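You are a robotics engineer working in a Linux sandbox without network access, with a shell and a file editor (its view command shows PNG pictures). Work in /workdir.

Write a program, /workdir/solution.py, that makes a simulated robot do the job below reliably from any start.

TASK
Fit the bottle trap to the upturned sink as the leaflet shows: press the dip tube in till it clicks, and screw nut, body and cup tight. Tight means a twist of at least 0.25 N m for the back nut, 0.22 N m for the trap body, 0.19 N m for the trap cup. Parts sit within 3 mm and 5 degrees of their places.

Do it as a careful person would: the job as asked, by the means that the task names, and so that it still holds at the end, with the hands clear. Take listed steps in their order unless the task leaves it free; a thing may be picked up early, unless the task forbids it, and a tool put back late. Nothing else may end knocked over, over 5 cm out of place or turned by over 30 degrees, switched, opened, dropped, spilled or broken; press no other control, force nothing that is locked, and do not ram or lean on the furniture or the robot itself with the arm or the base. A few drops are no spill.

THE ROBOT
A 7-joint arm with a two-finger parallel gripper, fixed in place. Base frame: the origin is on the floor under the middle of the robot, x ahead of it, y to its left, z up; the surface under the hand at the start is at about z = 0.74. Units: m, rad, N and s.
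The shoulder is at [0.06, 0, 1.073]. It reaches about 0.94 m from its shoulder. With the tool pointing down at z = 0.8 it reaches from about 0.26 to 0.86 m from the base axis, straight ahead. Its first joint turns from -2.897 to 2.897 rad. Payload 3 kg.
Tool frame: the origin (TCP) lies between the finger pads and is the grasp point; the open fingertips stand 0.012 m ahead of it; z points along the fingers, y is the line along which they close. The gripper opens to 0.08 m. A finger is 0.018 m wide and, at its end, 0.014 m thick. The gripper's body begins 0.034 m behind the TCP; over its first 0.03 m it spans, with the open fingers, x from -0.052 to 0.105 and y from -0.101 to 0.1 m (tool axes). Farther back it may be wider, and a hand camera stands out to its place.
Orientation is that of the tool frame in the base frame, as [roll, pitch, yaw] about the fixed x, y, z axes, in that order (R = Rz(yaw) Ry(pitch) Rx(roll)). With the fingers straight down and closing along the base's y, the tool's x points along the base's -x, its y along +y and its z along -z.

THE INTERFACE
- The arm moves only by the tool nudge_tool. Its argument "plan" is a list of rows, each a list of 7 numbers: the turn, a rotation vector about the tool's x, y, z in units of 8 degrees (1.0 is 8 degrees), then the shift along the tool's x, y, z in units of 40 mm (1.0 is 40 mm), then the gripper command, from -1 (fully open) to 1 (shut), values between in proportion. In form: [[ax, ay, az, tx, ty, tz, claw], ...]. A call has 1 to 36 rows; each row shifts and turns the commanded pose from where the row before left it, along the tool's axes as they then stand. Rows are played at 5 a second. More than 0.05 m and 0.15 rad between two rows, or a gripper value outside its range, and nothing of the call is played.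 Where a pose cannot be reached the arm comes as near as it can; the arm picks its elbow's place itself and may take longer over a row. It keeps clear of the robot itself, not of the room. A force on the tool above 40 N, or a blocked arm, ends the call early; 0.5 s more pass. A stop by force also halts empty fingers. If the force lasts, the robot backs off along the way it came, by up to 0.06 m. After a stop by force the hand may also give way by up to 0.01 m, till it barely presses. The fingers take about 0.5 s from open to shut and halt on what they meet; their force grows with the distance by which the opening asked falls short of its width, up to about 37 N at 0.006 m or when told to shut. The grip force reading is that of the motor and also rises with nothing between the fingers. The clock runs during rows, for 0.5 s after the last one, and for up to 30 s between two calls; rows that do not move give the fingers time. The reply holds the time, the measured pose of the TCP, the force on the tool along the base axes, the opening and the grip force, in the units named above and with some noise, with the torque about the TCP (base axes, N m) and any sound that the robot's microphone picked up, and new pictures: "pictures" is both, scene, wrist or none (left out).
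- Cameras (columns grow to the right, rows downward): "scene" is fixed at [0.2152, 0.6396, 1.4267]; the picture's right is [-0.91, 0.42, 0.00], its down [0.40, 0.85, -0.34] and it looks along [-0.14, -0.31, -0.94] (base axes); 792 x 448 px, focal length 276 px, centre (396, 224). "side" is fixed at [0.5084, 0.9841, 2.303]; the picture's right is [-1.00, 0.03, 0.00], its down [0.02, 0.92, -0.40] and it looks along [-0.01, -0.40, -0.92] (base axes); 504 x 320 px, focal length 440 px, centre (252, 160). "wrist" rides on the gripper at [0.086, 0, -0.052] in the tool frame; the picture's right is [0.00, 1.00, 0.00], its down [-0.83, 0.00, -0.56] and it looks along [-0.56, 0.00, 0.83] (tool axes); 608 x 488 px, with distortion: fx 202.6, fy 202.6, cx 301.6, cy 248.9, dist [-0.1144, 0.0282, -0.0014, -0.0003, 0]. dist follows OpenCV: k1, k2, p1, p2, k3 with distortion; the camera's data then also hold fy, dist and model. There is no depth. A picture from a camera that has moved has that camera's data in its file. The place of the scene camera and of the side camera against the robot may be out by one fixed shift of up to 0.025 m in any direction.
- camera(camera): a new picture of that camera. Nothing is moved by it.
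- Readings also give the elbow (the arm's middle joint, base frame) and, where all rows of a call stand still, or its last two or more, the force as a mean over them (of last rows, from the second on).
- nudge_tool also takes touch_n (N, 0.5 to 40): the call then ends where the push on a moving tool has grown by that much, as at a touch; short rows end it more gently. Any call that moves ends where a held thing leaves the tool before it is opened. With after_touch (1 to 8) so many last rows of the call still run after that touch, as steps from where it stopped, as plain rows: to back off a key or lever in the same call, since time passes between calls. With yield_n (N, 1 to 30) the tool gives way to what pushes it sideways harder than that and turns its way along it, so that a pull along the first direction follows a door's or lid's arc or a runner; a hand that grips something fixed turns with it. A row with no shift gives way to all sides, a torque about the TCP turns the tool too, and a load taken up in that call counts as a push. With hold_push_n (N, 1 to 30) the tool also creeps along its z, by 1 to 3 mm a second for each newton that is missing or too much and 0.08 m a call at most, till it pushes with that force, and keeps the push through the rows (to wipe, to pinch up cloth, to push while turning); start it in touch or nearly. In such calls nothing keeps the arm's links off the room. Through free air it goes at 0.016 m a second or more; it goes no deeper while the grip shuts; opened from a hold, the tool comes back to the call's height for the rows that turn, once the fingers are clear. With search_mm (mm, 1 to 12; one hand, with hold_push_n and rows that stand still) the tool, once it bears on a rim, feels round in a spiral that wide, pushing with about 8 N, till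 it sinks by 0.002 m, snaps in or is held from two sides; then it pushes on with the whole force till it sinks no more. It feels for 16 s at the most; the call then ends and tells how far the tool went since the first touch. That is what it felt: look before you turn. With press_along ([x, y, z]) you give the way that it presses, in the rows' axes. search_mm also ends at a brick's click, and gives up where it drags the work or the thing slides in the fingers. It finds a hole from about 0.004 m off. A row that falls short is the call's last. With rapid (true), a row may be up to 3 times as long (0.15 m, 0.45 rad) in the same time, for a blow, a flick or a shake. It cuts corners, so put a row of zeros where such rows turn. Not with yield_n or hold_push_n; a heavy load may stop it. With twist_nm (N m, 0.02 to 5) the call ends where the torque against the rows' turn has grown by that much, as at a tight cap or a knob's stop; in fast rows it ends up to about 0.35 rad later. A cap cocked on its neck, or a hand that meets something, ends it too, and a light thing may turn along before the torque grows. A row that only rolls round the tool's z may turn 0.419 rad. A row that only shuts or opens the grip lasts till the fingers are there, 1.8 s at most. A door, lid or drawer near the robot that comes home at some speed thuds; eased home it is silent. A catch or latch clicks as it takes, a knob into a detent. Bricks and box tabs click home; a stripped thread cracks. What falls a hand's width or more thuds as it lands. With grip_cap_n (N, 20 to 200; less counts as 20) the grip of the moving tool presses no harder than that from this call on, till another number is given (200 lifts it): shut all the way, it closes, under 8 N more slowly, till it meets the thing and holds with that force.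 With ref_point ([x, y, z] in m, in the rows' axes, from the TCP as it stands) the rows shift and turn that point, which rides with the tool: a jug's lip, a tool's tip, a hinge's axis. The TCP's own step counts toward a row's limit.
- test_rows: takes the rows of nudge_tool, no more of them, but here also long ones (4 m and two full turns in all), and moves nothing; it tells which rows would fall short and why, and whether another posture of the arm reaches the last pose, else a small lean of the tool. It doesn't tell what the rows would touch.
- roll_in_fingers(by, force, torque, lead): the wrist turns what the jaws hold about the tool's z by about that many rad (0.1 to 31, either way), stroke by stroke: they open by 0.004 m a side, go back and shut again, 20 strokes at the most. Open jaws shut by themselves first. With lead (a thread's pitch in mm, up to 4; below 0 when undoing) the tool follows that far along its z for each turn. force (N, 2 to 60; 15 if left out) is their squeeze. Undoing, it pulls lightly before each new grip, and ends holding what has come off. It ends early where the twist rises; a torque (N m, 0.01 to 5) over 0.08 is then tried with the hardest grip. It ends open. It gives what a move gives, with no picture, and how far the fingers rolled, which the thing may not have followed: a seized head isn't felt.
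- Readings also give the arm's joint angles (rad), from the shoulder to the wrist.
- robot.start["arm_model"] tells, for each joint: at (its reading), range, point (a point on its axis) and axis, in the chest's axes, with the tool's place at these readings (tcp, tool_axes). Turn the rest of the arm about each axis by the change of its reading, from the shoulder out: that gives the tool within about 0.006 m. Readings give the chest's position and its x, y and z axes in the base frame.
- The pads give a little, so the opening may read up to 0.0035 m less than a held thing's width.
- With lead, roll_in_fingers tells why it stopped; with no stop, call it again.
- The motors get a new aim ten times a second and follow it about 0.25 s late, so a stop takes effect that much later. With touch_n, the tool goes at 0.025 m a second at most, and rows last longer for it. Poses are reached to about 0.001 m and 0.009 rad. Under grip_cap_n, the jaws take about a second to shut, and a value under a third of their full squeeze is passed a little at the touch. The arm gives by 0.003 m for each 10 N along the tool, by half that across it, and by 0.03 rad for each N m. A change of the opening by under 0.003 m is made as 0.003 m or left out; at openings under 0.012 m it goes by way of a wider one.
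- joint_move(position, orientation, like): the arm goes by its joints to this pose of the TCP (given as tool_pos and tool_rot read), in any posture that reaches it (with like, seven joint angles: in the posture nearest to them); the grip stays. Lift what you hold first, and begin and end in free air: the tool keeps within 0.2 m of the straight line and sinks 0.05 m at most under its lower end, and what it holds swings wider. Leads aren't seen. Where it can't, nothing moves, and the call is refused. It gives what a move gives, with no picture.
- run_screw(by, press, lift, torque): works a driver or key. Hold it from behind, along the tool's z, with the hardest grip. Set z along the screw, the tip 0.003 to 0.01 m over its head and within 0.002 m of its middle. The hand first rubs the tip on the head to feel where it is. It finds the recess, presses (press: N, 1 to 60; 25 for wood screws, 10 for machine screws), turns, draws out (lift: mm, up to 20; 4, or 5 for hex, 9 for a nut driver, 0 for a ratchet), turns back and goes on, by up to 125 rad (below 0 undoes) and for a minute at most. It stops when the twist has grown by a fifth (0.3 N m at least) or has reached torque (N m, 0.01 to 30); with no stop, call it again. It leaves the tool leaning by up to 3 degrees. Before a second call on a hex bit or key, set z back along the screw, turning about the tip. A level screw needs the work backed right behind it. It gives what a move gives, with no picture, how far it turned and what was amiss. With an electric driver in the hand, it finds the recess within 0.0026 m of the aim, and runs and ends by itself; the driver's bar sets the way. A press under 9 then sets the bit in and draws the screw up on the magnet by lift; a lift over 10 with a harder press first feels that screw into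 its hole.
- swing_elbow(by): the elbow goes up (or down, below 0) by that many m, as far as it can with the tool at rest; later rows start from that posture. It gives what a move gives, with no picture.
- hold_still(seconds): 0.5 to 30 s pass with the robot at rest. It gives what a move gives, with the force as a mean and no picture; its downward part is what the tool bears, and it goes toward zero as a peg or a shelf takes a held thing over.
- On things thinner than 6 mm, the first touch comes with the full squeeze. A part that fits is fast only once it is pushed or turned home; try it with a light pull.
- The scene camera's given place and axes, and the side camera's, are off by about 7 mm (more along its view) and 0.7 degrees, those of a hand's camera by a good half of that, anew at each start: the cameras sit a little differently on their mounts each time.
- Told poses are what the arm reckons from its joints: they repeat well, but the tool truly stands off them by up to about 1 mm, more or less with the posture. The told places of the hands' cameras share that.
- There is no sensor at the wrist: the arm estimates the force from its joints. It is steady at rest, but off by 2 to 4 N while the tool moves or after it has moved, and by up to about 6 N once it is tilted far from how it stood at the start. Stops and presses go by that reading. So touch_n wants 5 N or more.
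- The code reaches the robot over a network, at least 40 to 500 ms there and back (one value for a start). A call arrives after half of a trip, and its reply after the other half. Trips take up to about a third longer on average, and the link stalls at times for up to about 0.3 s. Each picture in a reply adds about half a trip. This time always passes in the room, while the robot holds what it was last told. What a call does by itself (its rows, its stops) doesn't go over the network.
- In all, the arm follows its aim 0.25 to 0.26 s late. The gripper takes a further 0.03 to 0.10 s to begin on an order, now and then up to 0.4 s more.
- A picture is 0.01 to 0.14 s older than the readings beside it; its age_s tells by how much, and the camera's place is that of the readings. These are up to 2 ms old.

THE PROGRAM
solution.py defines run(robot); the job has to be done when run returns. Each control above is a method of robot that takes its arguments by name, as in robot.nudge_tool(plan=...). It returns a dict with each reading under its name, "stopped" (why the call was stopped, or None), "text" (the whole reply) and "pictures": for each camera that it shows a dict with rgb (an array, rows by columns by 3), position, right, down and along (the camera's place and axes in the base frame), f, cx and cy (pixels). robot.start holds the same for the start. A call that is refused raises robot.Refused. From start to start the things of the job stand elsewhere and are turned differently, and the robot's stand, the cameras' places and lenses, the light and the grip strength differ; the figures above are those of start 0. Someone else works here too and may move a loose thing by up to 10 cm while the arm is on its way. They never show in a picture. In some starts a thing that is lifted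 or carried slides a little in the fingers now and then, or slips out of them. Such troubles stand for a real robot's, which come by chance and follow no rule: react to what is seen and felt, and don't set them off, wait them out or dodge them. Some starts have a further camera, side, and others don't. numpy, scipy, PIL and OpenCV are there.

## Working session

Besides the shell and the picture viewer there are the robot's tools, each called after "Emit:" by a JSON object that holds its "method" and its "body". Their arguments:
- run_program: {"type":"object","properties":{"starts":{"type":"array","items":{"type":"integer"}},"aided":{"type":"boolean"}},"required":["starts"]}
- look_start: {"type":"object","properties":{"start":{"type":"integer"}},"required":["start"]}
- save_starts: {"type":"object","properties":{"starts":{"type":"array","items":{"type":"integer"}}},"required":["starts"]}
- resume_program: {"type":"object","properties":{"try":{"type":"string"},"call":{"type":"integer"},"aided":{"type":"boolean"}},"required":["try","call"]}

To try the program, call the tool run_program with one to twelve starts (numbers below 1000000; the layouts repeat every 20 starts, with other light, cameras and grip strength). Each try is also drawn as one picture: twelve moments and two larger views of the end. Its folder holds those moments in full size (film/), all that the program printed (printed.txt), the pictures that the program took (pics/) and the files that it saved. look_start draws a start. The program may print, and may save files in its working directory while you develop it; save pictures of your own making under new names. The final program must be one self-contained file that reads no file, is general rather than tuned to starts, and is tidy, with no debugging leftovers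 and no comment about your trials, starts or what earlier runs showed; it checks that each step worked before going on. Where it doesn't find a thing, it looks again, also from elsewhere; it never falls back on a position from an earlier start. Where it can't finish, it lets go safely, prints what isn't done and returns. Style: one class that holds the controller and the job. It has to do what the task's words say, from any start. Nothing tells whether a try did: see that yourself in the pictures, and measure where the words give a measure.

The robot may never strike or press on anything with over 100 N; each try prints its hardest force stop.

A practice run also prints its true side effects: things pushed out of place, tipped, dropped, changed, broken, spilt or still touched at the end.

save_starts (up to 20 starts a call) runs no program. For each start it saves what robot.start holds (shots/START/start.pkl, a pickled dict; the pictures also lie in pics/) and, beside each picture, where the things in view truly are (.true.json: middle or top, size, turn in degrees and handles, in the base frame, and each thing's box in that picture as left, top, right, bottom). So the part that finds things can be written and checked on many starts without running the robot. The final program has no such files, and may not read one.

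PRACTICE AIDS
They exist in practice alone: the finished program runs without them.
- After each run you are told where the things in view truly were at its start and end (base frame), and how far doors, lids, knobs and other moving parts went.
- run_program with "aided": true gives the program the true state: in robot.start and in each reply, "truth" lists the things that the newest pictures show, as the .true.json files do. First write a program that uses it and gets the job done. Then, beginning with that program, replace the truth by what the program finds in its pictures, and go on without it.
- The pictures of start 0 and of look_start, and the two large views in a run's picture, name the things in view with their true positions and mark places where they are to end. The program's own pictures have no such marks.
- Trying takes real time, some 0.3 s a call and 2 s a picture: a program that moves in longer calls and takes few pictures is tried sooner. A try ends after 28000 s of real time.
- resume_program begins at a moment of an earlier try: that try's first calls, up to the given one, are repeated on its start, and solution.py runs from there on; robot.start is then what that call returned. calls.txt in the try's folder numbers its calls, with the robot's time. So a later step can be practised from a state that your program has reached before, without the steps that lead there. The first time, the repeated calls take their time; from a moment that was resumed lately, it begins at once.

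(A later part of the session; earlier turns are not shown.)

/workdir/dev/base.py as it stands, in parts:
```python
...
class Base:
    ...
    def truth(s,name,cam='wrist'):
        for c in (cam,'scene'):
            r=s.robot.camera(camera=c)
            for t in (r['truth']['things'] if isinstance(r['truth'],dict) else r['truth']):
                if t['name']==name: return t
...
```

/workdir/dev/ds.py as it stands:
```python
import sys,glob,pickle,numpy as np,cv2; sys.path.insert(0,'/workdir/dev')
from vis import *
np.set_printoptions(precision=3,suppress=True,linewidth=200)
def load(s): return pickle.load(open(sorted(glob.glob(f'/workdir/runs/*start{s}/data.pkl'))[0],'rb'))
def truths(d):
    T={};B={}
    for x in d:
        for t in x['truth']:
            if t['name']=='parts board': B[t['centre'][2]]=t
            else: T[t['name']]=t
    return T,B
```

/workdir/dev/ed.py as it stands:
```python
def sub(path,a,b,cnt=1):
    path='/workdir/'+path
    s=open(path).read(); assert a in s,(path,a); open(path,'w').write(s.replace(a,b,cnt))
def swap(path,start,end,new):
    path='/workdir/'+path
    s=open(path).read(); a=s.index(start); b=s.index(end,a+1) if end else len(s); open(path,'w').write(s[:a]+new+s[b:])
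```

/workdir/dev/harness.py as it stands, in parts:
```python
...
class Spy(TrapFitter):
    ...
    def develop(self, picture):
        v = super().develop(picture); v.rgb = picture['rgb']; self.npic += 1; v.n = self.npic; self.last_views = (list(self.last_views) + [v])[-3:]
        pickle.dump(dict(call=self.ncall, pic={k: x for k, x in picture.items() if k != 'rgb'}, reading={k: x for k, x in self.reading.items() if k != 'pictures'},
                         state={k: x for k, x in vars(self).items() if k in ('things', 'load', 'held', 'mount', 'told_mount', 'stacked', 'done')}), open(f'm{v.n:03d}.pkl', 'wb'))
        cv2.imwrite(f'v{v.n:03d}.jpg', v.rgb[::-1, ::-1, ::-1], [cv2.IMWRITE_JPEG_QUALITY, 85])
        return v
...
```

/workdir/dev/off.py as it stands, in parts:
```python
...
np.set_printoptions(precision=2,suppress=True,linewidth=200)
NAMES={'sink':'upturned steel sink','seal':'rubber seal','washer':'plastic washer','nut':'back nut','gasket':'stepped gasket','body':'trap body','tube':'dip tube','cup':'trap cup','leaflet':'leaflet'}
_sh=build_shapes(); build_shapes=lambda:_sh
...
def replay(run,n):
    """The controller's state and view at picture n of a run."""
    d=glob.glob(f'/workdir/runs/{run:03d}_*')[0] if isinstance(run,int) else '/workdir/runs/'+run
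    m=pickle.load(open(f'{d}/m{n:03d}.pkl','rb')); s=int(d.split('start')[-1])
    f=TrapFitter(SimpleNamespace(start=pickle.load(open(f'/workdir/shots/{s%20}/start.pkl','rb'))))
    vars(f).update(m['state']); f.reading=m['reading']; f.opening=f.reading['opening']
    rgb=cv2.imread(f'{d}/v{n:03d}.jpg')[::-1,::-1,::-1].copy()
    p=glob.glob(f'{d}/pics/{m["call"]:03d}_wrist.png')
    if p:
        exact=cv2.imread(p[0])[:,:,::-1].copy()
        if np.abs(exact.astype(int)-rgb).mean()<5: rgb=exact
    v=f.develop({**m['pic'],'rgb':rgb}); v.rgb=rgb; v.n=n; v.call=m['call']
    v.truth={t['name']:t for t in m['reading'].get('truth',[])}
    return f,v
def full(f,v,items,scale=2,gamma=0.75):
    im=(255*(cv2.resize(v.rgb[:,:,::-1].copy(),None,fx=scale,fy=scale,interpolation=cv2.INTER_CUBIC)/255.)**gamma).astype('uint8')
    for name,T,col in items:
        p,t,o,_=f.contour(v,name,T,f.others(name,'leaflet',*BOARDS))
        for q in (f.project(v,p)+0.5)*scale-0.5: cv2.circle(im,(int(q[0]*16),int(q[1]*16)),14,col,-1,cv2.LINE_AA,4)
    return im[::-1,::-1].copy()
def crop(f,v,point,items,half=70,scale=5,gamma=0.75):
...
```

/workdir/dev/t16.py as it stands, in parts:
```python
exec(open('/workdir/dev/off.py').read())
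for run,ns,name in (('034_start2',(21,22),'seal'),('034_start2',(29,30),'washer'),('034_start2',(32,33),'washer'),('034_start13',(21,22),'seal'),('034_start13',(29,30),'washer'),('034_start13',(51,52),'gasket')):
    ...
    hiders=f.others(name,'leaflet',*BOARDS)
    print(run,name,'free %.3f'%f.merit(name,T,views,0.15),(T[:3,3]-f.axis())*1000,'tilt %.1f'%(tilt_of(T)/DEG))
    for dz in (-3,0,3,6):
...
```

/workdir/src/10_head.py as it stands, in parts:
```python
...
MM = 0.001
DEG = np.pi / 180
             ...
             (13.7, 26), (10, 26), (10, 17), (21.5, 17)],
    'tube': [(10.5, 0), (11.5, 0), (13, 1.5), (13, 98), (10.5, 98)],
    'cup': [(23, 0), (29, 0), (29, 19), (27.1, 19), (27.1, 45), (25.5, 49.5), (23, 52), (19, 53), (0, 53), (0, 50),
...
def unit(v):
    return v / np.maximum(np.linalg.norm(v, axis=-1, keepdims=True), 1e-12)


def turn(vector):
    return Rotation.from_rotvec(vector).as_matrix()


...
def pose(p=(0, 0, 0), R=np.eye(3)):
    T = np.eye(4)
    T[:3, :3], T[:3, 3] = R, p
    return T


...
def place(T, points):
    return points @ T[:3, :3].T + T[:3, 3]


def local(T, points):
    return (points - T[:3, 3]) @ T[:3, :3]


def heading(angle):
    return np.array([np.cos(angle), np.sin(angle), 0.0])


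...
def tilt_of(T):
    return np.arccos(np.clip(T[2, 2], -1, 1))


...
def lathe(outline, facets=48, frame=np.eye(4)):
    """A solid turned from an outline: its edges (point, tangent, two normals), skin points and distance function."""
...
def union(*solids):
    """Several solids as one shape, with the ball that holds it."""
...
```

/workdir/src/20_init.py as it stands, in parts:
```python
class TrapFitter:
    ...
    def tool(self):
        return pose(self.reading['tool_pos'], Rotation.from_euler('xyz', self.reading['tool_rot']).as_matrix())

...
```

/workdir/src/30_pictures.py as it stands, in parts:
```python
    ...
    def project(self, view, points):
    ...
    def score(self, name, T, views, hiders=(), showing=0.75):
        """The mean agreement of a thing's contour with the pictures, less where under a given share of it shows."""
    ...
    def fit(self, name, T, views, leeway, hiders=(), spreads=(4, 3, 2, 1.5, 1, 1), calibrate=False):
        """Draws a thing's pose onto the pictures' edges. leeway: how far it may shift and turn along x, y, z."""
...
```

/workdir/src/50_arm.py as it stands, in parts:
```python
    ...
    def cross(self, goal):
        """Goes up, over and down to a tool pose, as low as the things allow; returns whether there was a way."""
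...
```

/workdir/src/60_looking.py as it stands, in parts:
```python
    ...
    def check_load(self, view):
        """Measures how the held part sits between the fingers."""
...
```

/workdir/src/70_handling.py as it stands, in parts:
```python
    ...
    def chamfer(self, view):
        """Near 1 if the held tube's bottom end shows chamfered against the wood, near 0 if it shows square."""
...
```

View /workdir/dev/a.png

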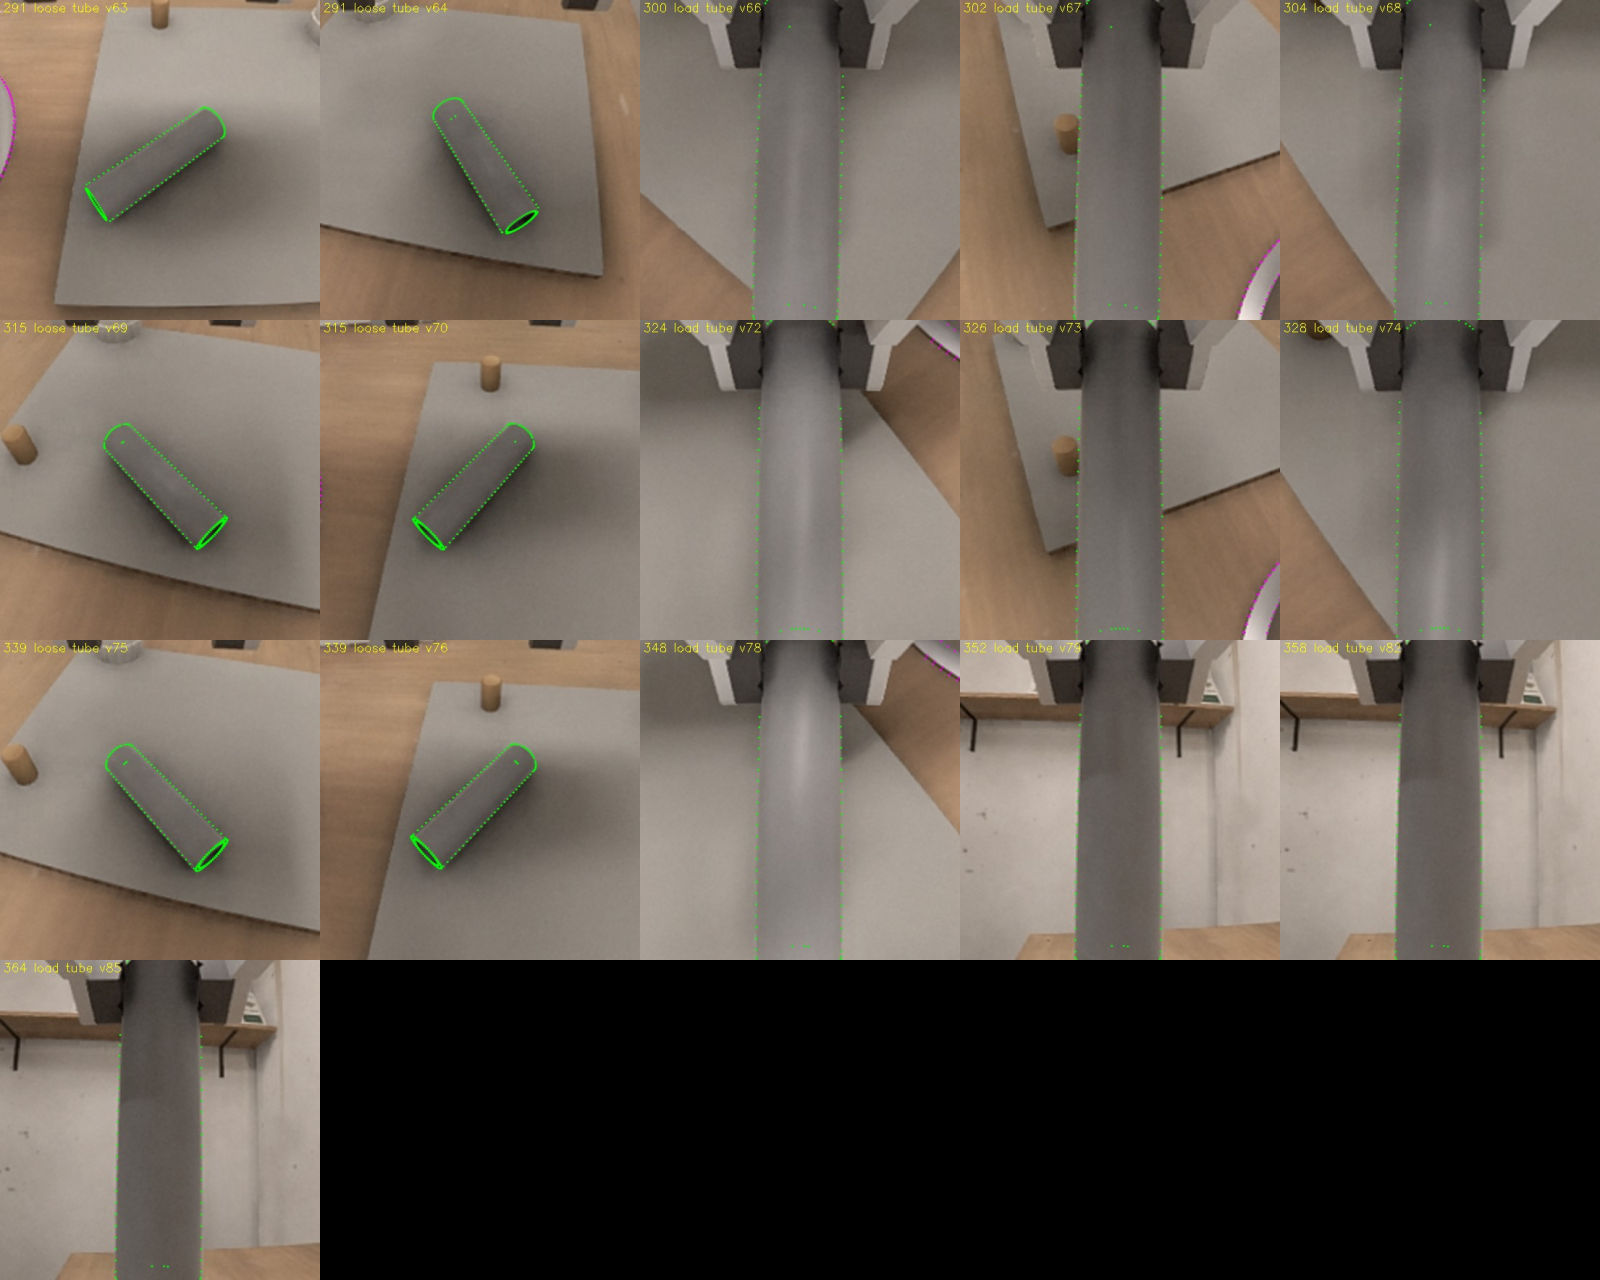

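```bash
cd /workdir; cat > dev/t17.py <<'EOF'
exec(open('/workdir/dev/off.py').read())
ims=[];cr=[]
for n in (67,73,79):
    f,v=replay(37,n)
    f.span=0.026
    f.check_load(v)
    ims.append(full(f,v,[('tube',f.things['tube'],(0,255,0))]+([('body',f.things['body'],(255,0,255)),('sink',f.things['sink'],(255,0,255))] if n==79 else []),scale=1)[:, 38:-38])
    cr.append(crop(f,v,place(f.things['tube'],3*MM*Z),[],half=44,scale=6)[:532,:532])
    print(n,f.chamfer(v),v.truth.get('dip tube'),f.things['tube'][:3,2])
cv2.imwrite('/workdir/dev/a.png',np.vstack([np.hstack(ims),np.hstack(cr)]))
EOF
python dev/t17.py
```

```text
Traceback (most recent call last):
  File "/workdir/dev/t17.py", line 6, in <module>
    f.check_load(v)
    ~~~~~~~~~~~~^^^
  File "<string>", line 978, in check_load
RuntimeError: the tube is not in the hand
```

View /workdir/dev/a.png

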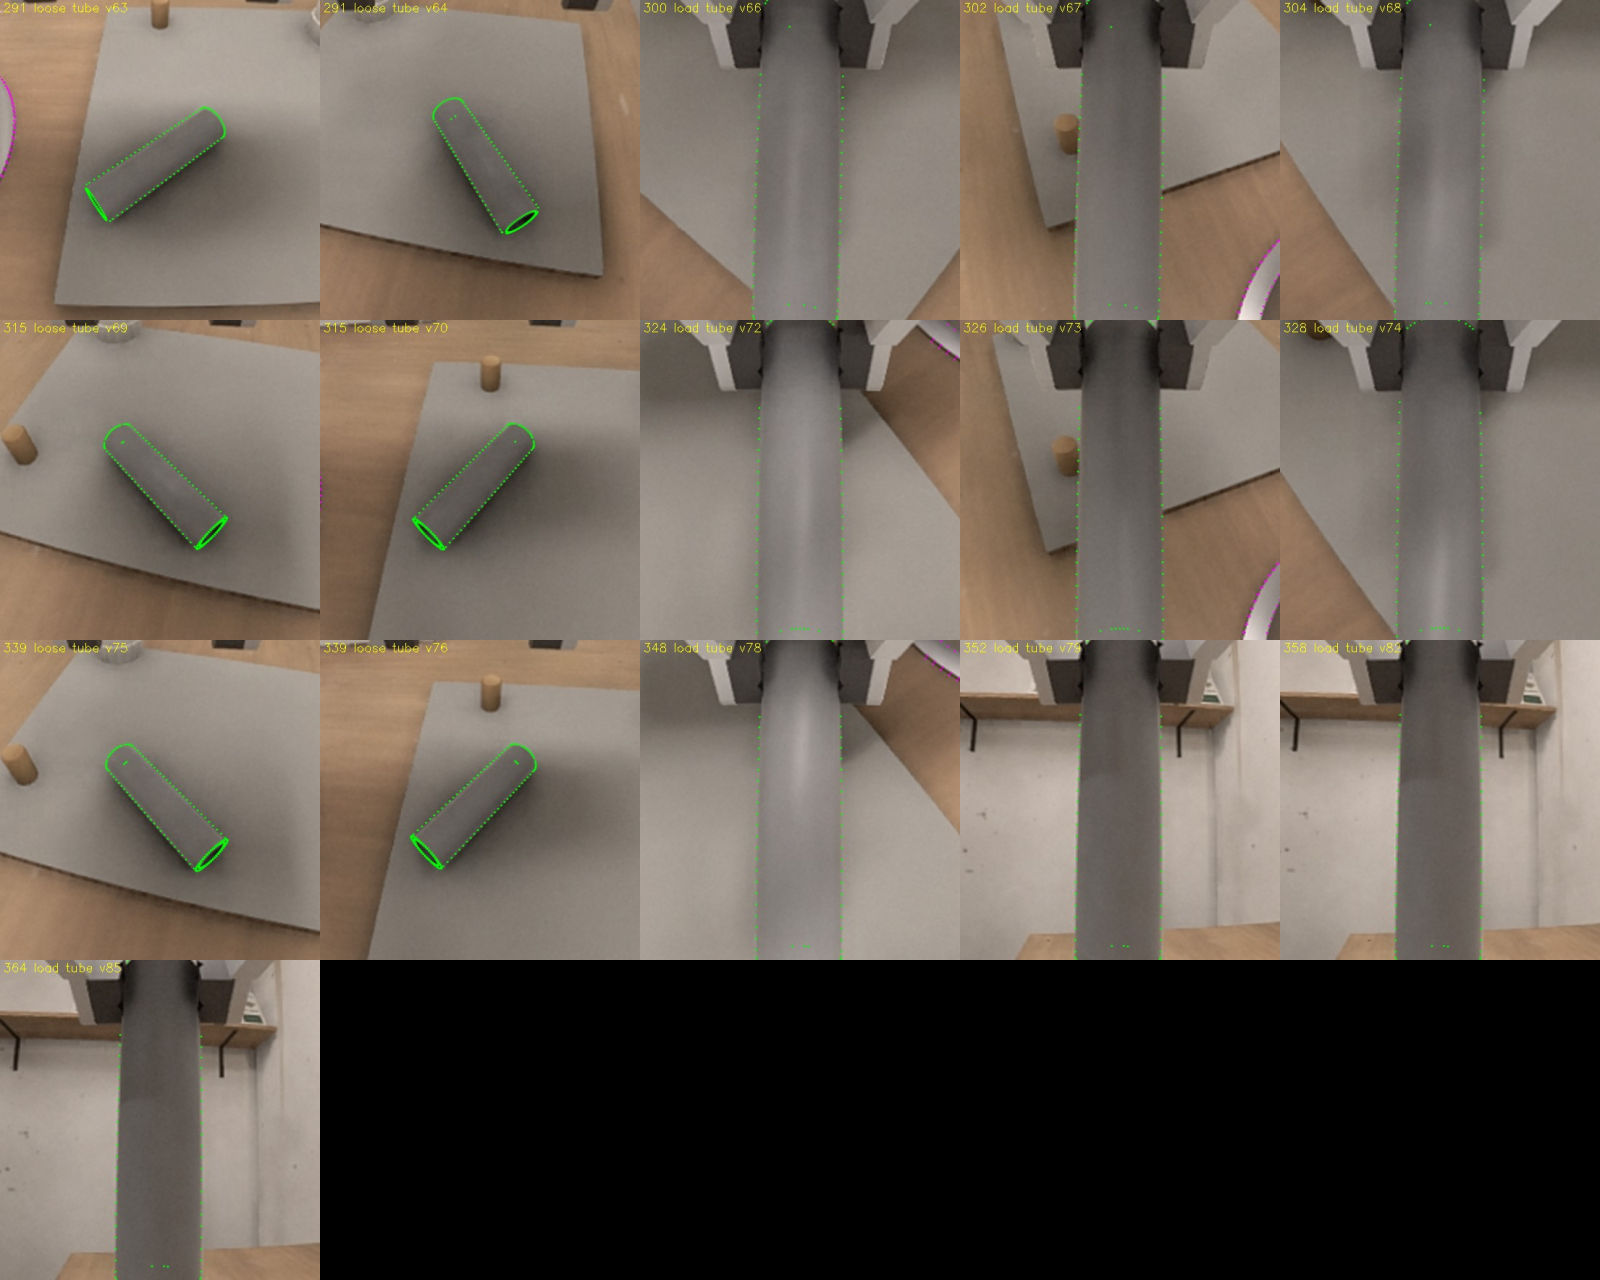

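```bash
cd /workdir; sed -i "s/f.opening=f.reading\['opening'\]/f.opening=0 if f.held else f.reading['opening']; f.span=GRIPS[f.held][0]*MM if f.held else None/" dev/off.py; python dev/t17.py
```

```text
67 0.4462767059988902 {'name': 'dip tube', 'centre': [0.664, 0.223, 0.872], 'size': [0.026, 0.026, 0.098], 'yaw': 160.0, 'tilt': 69, 'foot_top_z': [0.839, 0.905]} [ 0.37 -0.83  0.41]
73 0.04291965635605978 {'name': 'dip tube', 'centre': [0.665, 0.221, 0.869], 'size': [0.026, 0.026, 0.098], 'yaw': 62.0, 'tilt': 110, 'foot_top_z': [0.837, 0.902]} [ 0.38 -0.85  0.37]
79 1.2049835975134766 {'name': 'dip tube', 'centre': [0.443, 0.226, 1.037], 'size': [0.026, 0.026, 0.098], 'yaw': -30.0, 'tilt': 3, 'foot_top_z': [0.987, 1.087]} [0.01 0.   1.  ]
```

View /workdir/dev/a.png

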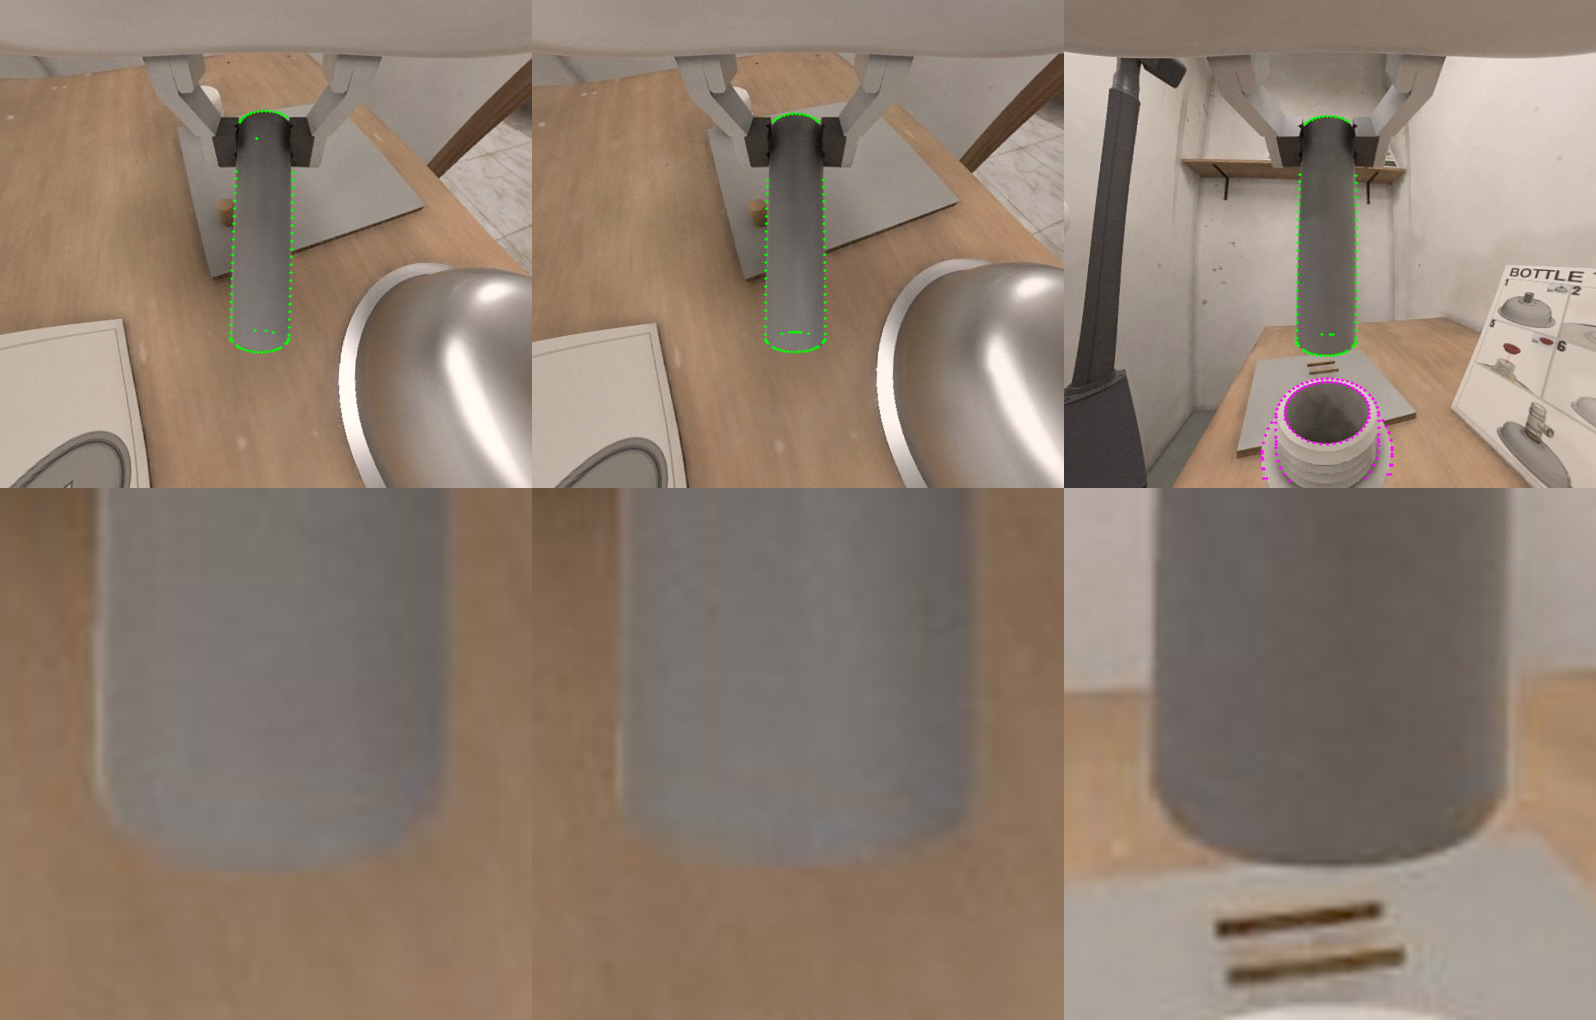

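```bash
cd /workdir; ls runs/037_start13/pics | head -8; head -5 runs/037_start13/calls.txt; python - <<'EOF'
import pickle
for n in (39,67,73,79): print(n,pickle.load(open(f'/workdir/runs/037_start13/m{n:03d}.pkl','rb'))['call'])
EOF
ls runs/037_start13/pics | wc -l; du -sh runs; df -h /workdir | tail -1
```

```text
183_wrist.json
183_wrist.png
185_wrist.json
185_wrist.png
187_wrist.json
187_wrist.png
190_wrist.json
190_wrist.png
1 2.5 s joint_move
2 3.2 s nudge_tool
3 5.2 s joint_move
4 6.0 s nudge_tool
5 9.4 s joint_move
39 150
67 302
73 326
79 352
488
2.3G	runs
/dev/vda        252G  3.8G   78G   5% /
```

```bash
cd /workdir; python - <<'EOF'
import sys; sys.path.insert(0,'/workdir/dev')
from ed import sub, swap
swap('dev/off.py', "    p=glob.glob(f'{d}/pics/{m", "    v=f.develop({**m['pic']", '''    ps=sorted(glob.glob(f'{d}/pics/*_wrist.png'),key=lambda p:int(p.split('/')[-1].split('_')[0])); first=int(sorted(glob.glob(f'{d}/m???.pkl'))[0][-7:-4])
    for p in ps[n-first:n-first+2]:
        exact=cv2.imread(p)[:,:,::-1].copy()
        if np.abs(exact.astype(int)-rgb).mean()<3.5: rgb=exact; break
    else: print('jpeg only',n)
''')
EOF
cat > dev/t17.py <<'EOF'
exec(open('/workdir/dev/off.py').read())
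cr=[];c2=[]
for n in (67,73,79):
    f,v=replay(37,n)
    f.check_load(v)
    im=crop(f,v,place(f.things['tube'],3*MM*Z),[],half=33,scale=8)[:532,:532]
    g=cv2.cvtColor(im,cv2.COLOR_BGR2GRAY); g=cv2.normalize(g,None,0,255,cv2.NORM_MINMAX)
    cr.append(im); c2.append(cv2.cvtColor(g,cv2.COLOR_GRAY2BGR))
    print(n,f.chamfer(v))
cv2.imwrite('/workdir/dev/a.png',np.vstack([np.hstack(cr),np.hstack(c2)]))
EOF
python dev/t17.py
```

```text
67 0.19783351228393353
73 -0.1804706635227109
79 5.492301602752278
```

View /workdir/dev/a.png

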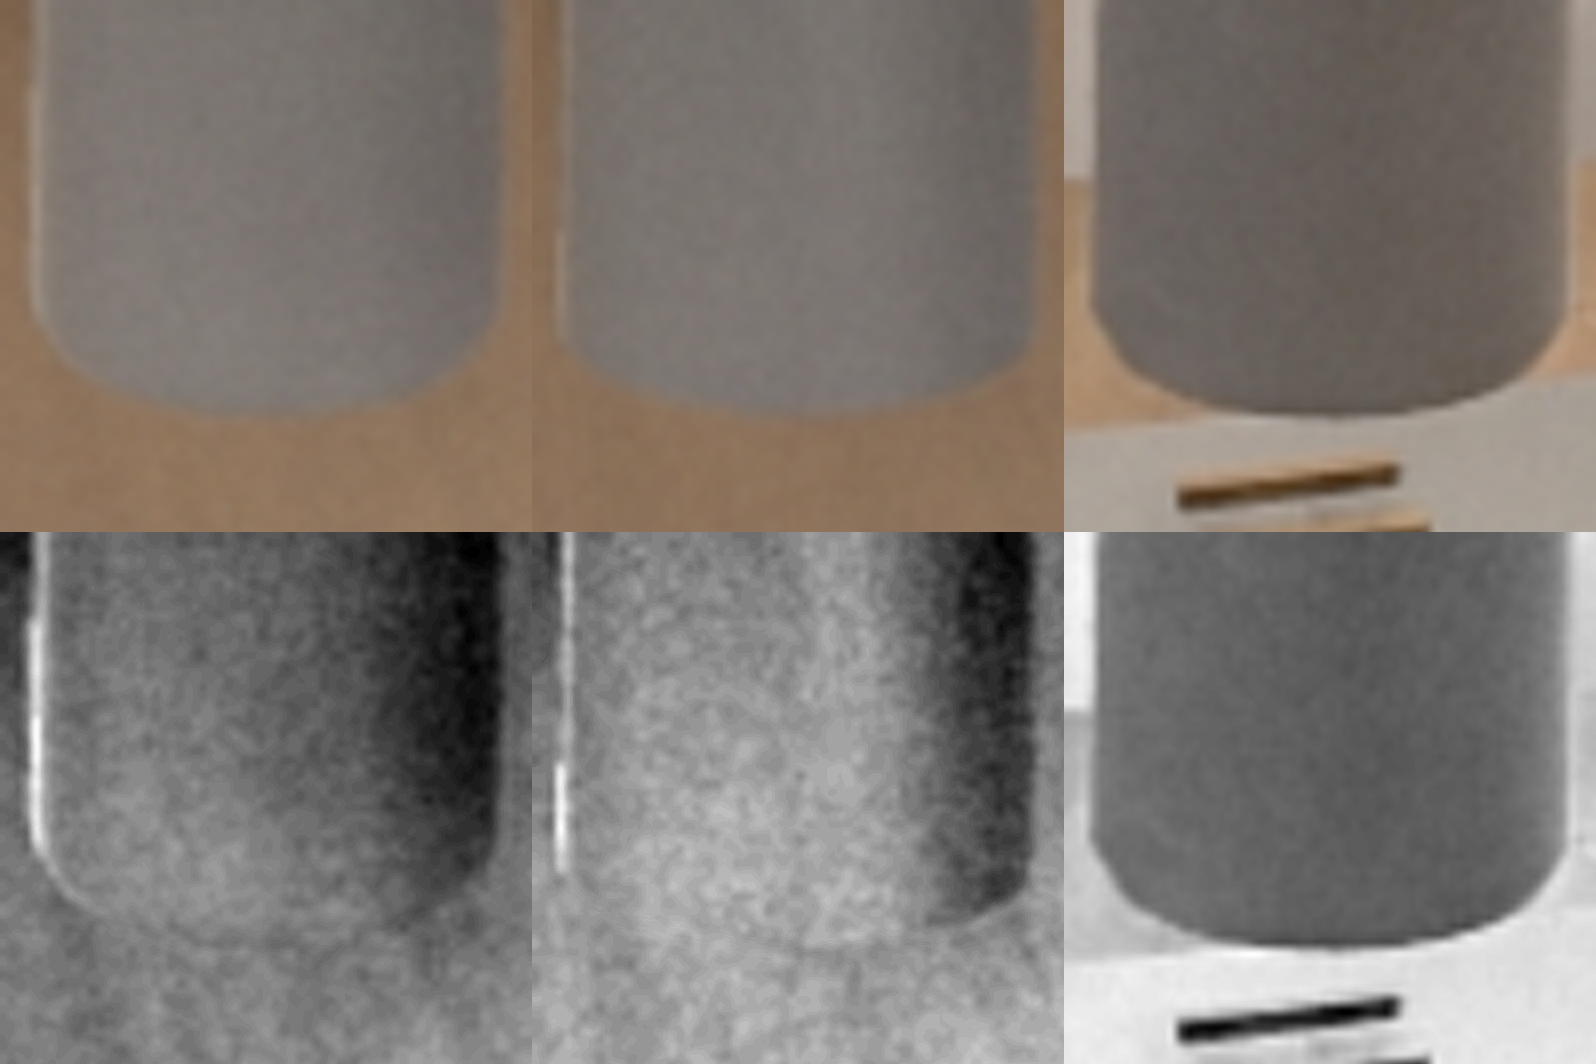

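```bash
cd /workdir; cat > dev/t17.py <<'EOF'
exec(open('/workdir/dev/off.py').read())
from scipy.optimize import least_squares
cr=[]
for n in (67,73):
    f,view=replay(37,n)
    f.check_load(view); self=f
    hand = SimpleNamespace(**{**vars(view), 'tool': np.linalg.inv(self.load)})
    corner = np.round(self.project(hand, 3 * MM * Z)).astype(int) - 48
    patch = cv2.getRectSubPix(view.warmth, (97, 97), tuple(corner + 48.0))
    v, u = np.mgrid[-48:49, -48:49].reshape(2, -1) / 48
    def hull(outline, change):
        rings = np.array([(r + change[2]) * heading(a) + z * Z for r, z in outline for a in np.arange(72) * 5 * DEG])
        T=pose(R=turn(np.cross(Z,unit(local(self.load,self.mount[:3,3])*[1,1,0]))*change[3]))
        return cv2.convexHull(((self.project(hand, place(T,rings * MM)) + change[:2] - corner + 0.5) * 8 - 0.5).astype(np.float32))
    def silhouette(outline, blur, change):
        fine = cv2.fillConvexPoly(np.zeros((776, 776), np.uint8), np.round(hull(outline,change) * 16).astype(np.int32), 255, shift=4)
        return cv2.GaussianBlur(cv2.resize(fine / 255.0, (97, 97), interpolation=cv2.INTER_AREA), (0, 0), blur).ravel()
    plain=silhouette(((13,0),(13,50)),1,np.zeros(4))
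    rim = ndimage.gaussian_filter((plain * (1 - plain)).reshape(97, 97), 2).ravel() > 0.004
    def res(x,dr,dz):
        s=silhouette(((13-dr,0),(13,dz),(13,50)),abs(x[4]),x[:4]*[1,1,1,0.1])
        rows=np.column_stack([s,np.ones_like(u),u,v,s*u,s*v])[rim]
        return rows@np.linalg.lstsq(rows,patch.ravel()[rim],rcond=None)[0]-patch.ravel()[rim]
    out=[]
    for dr,dz in ((0,0),(0.5,0.5),(1,1),(1.5,1.5),(1,2),(1,3),(1.5,3),(2,3),(1.5,4),(2,2),(2,4)):
        x=np.array([0,0,0,0,1.])
        for it in range(6):
            J=np.array([(res(x+e*0.3,dr,dz)-res(x-e*0.3,dr,dz))/0.6 for e in np.eye(5)]).T
            x-=np.clip(np.linalg.lstsq(J,res(x,dr,dz),rcond=None)[0],-1,1)
        out.append((np.std(res(x,dr,dz)),dr,dz,x)); print(n,dr,dz,'%.3f'%out[-1][0],x)
    _,dr,dz,x=min(out,key=lambda o:o[0])
    im=cv2.resize(cv2.normalize(patch,None,0,255,cv2.NORM_MINMAX).astype('uint8'),(776,776),interpolation=cv2.INTER_CUBIC); im=cv2.cvtColor(im,cv2.COLOR_GRAY2BGR)
    cv2.polylines(im,[np.round(hull(((13-dr,0),(13,dz),(13,50)),x[:4]*[1,1,1,0.1])).astype(np.int32)],True,(0,255,0),1)
    cv2.polylines(im,[np.round(hull(((13,0),(13,50)),np.zeros(4))).astype(np.int32)],True,(0,0,255),1)
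    cr.append(im[::-1,::-1])
cv2.imwrite('/workdir/dev/a.png',np.hstack(cr))
EOF
python dev/t17.py
```

```text
67 0 0 2.222 [-0.37  3.52 -0.05  0.48  1.29]
67 0.5 0.5 2.222 [-0.34  2.28 -0.03  0.32  1.29]
67 1 1 2.231 [-0.3   0.82  0.01  0.04  1.28]
67 1.5 1.5 2.261 [-0.26 -0.61  0.05 -0.26  1.27]
67 1 2 2.115 [-0.28 -0.05  0.08 -0.31  1.26]
67 1 3 2.216 [-0.27 -0.38  0.11 -0.46  1.27]
67 1.5 3 2.231 [-0.23 -1.91  0.17 -0.8   1.26]
67 2 3 2.270 [-0.19 -3.02  0.21 -1.01  1.26]
67 1.5 4 2.459 [-0.22 -2.2   0.22 -0.94  1.29]
67 2 2 2.308 [-0.22 -2.    0.11 -0.57  1.27]
67 2 4 2.516 [-0.18 -3.67  0.28 -1.3   1.29]
73 0 0 1.710 [-0.22  1.49 -0.02 -0.09  1.24]
73 0.5 0.5 1.773 [-0.22  0.18  0.02 -0.32  1.23]
73 1 1 1.882 [-0.22 -1.16  0.06 -0.59  1.23]
73 1.5 1.5 2.035 [-0.22 -2.43  0.11 -0.86  1.23]
73 1 2 2.056 [-0.23 -1.75  0.12 -0.82  1.24]
73 1 3 2.194 [-0.23 -1.97  0.15 -0.92  1.25]
73 1.5 3 2.457 [-0.24 -3.31  0.21 -1.22  1.26]
73 2 3 2.625 [-0.24 -4.57  0.26 -1.53  1.29]
73 1.5 4 2.675 [-0.24 -3.62  0.26 -1.36  1.29]
73 2 2 2.250 [-0.23 -3.77  0.18 -1.19  1.25]
73 2 4 2.943 [-0.25 -4.95  0.33 -1.7   1.32]
```

View /workdir/dev/a.png

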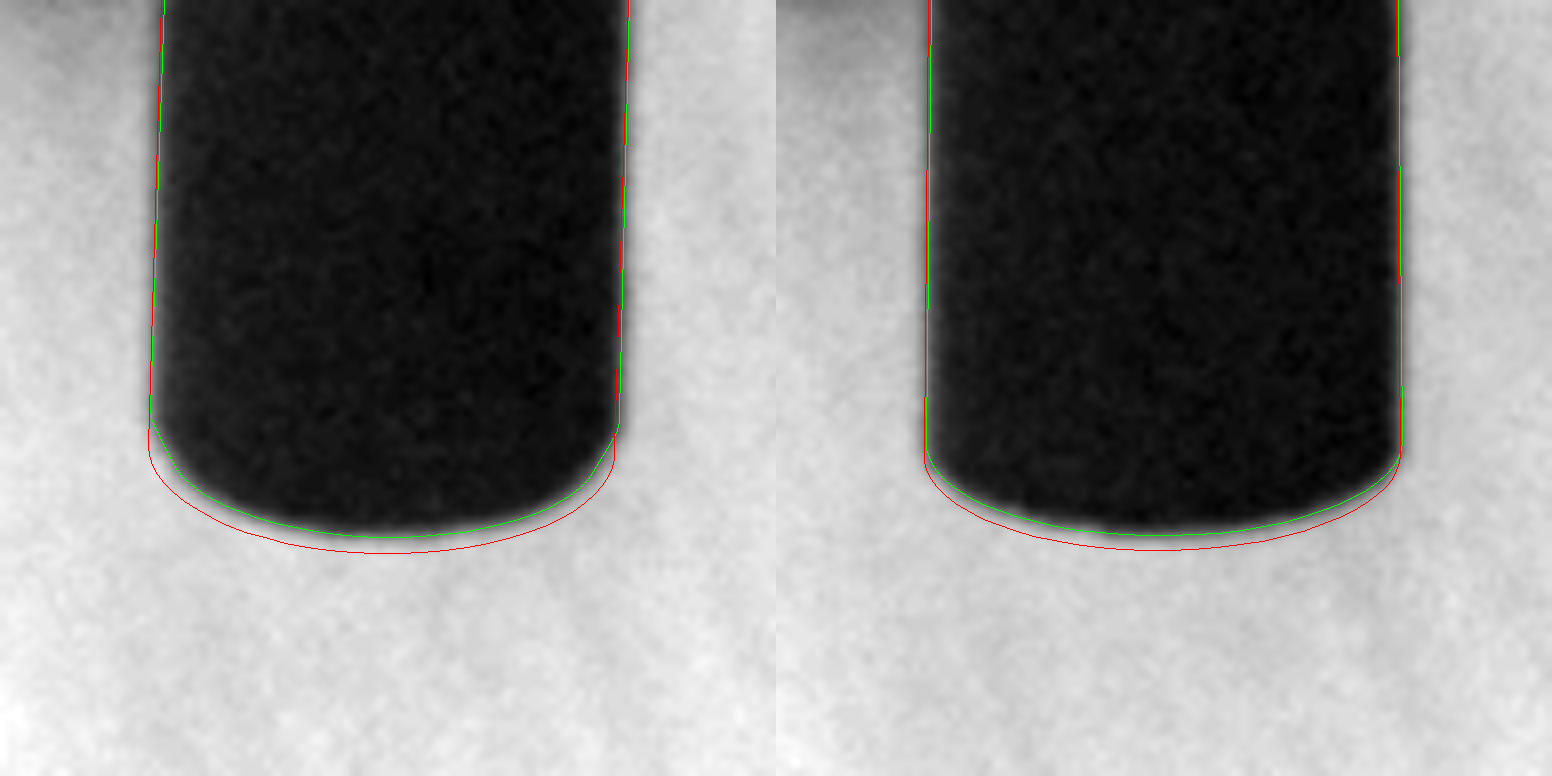

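```bash
cd /workdir; sed -i "s/'tube': \[(10.5, 0), (11.5, 0), (13, 1.5), (13, 98), (10.5, 98)\]/'tube': [(10.5, 0), (12, 0), (13, 2), (13, 98), (10.5, 98)]/" src/10_head.py; cat > dev/t18.py <<'EOF'
exec(open('/workdir/dev/off.py').read())
for n in (66,67,72,73,78,79,82):
    f,v=replay(37,n)
    t=v.truth['dip tube']; c=local(v.tool,np.array(t['centre']))
    hv=SimpleNamespace(**{**vars(v),'tool':np.eye(4)})
    for L,r in ((98,13),(97,13),(98,12.8)):
        f.shapes['h']=union(lathe([(10.5,0),(r-1,0),(r,2),(r,L),(10.5,L)]))
        T=f.fit('h',f.load,[hv],(5*MM,0.2*MM,5*MM,0.02,0.1,0.05),spreads=(4,3,2,1.5,1,1,1,1))
        print(n,L,r,'%.3f'%f.score('h',T,[hv],showing=0.4),(place(T,f.shapes['h'].centre)-c)*1000,'pitch %.1f'%(np.arctan2(-T[0,2],-T[2,2])/DEG),'before %.1f'%(np.arctan2(-f.load[0,2],-f.load[2,2])/DEG),'tilt %.1f'%(tilt_of(v.tool@T)/DEG),t['tilt'])
print(f.mount[:3,3]*1000,f.told_mount[:3,3]*1000)
EOF
python dev/t18.py
```

```text
66 98 13 0.687 [-0.42 -0.84  1.42] pitch 60.2 before 63.0 tilt 87.9 90
66 97 13 0.663 [ 0.19 -0.87  0.99] pitch 59.5 before 63.0 tilt 87.3 90
66 98 12.8 0.712 [-0.54 -0.74  0.92] pitch 61.3 before 63.0 tilt 89.1 90
67 98 13 0.822 [-1.15  0.33  1.47] pitch 60.5 before 59.0 tilt 67.1 69
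67 97 13 0.844 [-0.52  0.25  1.02] pitch 59.9 before 59.0 tilt 66.5 69
67 98 12.8 0.837 [-1.25  0.43  0.96] pitch 61.6 before 59.0 tilt 68.2 69
72 98 13 0.674 [0.2  0.18 2.41] pitch 62.0 before 63.0 tilt 88.7 90
72 97 13 0.651 [0.77 0.24 1.87] pitch 61.6 before 63.0 tilt 88.3 90
72 98 12.8 0.694 [0.15 0.17 1.87] pitch 63.0 before 63.0 tilt 89.7 90
73 98 13 0.827 [-0.02  0.13  1.19] pitch 62.9 before 62.2 tilt 69.4 110
73 97 13 0.836 [0.61 0.14 0.97] pitch 61.9 before 62.2 tilt 68.3 110
73 98 12.8 0.816 [-0.1   0.06  0.47] pitch 64.2 before 62.2 tilt 70.7 110
78 98 13 0.771 [ 0.53 -0.77  2.19] pitch 61.7 before 63.0 tilt 87.3 90
78 97 13 0.752 [ 1.11 -0.74  1.8 ] pitch 61.0 before 63.0 tilt 86.7 90
78 98 12.8 0.791 [ 0.42 -0.79  1.56] pitch 62.8 before 63.0 tilt 88.5 90
79 98 13 0.890 [0.14 0.14 1.88] pitch 61.7 before 61.0 tilt 0.9 3
79 97 13 0.875 [0.78 0.09 1.51] pitch 60.9 before 61.0 tilt 0.6 3
79 98 12.8 0.872 [0.02 0.16 1.27] pitch 62.9 before 61.0 tilt 1.9 3
82 98 13 0.882 [-0.19 -0.26  1.88] pitch 61.5 before 61.0 tilt 0.5 3
82 97 13 0.875 [ 0.46 -0.29  1.53] pitch 60.6 before 61.0 tilt 0.4 3
82 98 12.8 0.881 [-0.31 -0.23  1.3 ] pitch 62.7 before 61.0 tilt 1.6 3
[ 86.97  -2.61 -47.91] [ 85.     0.25 -52.17]
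```

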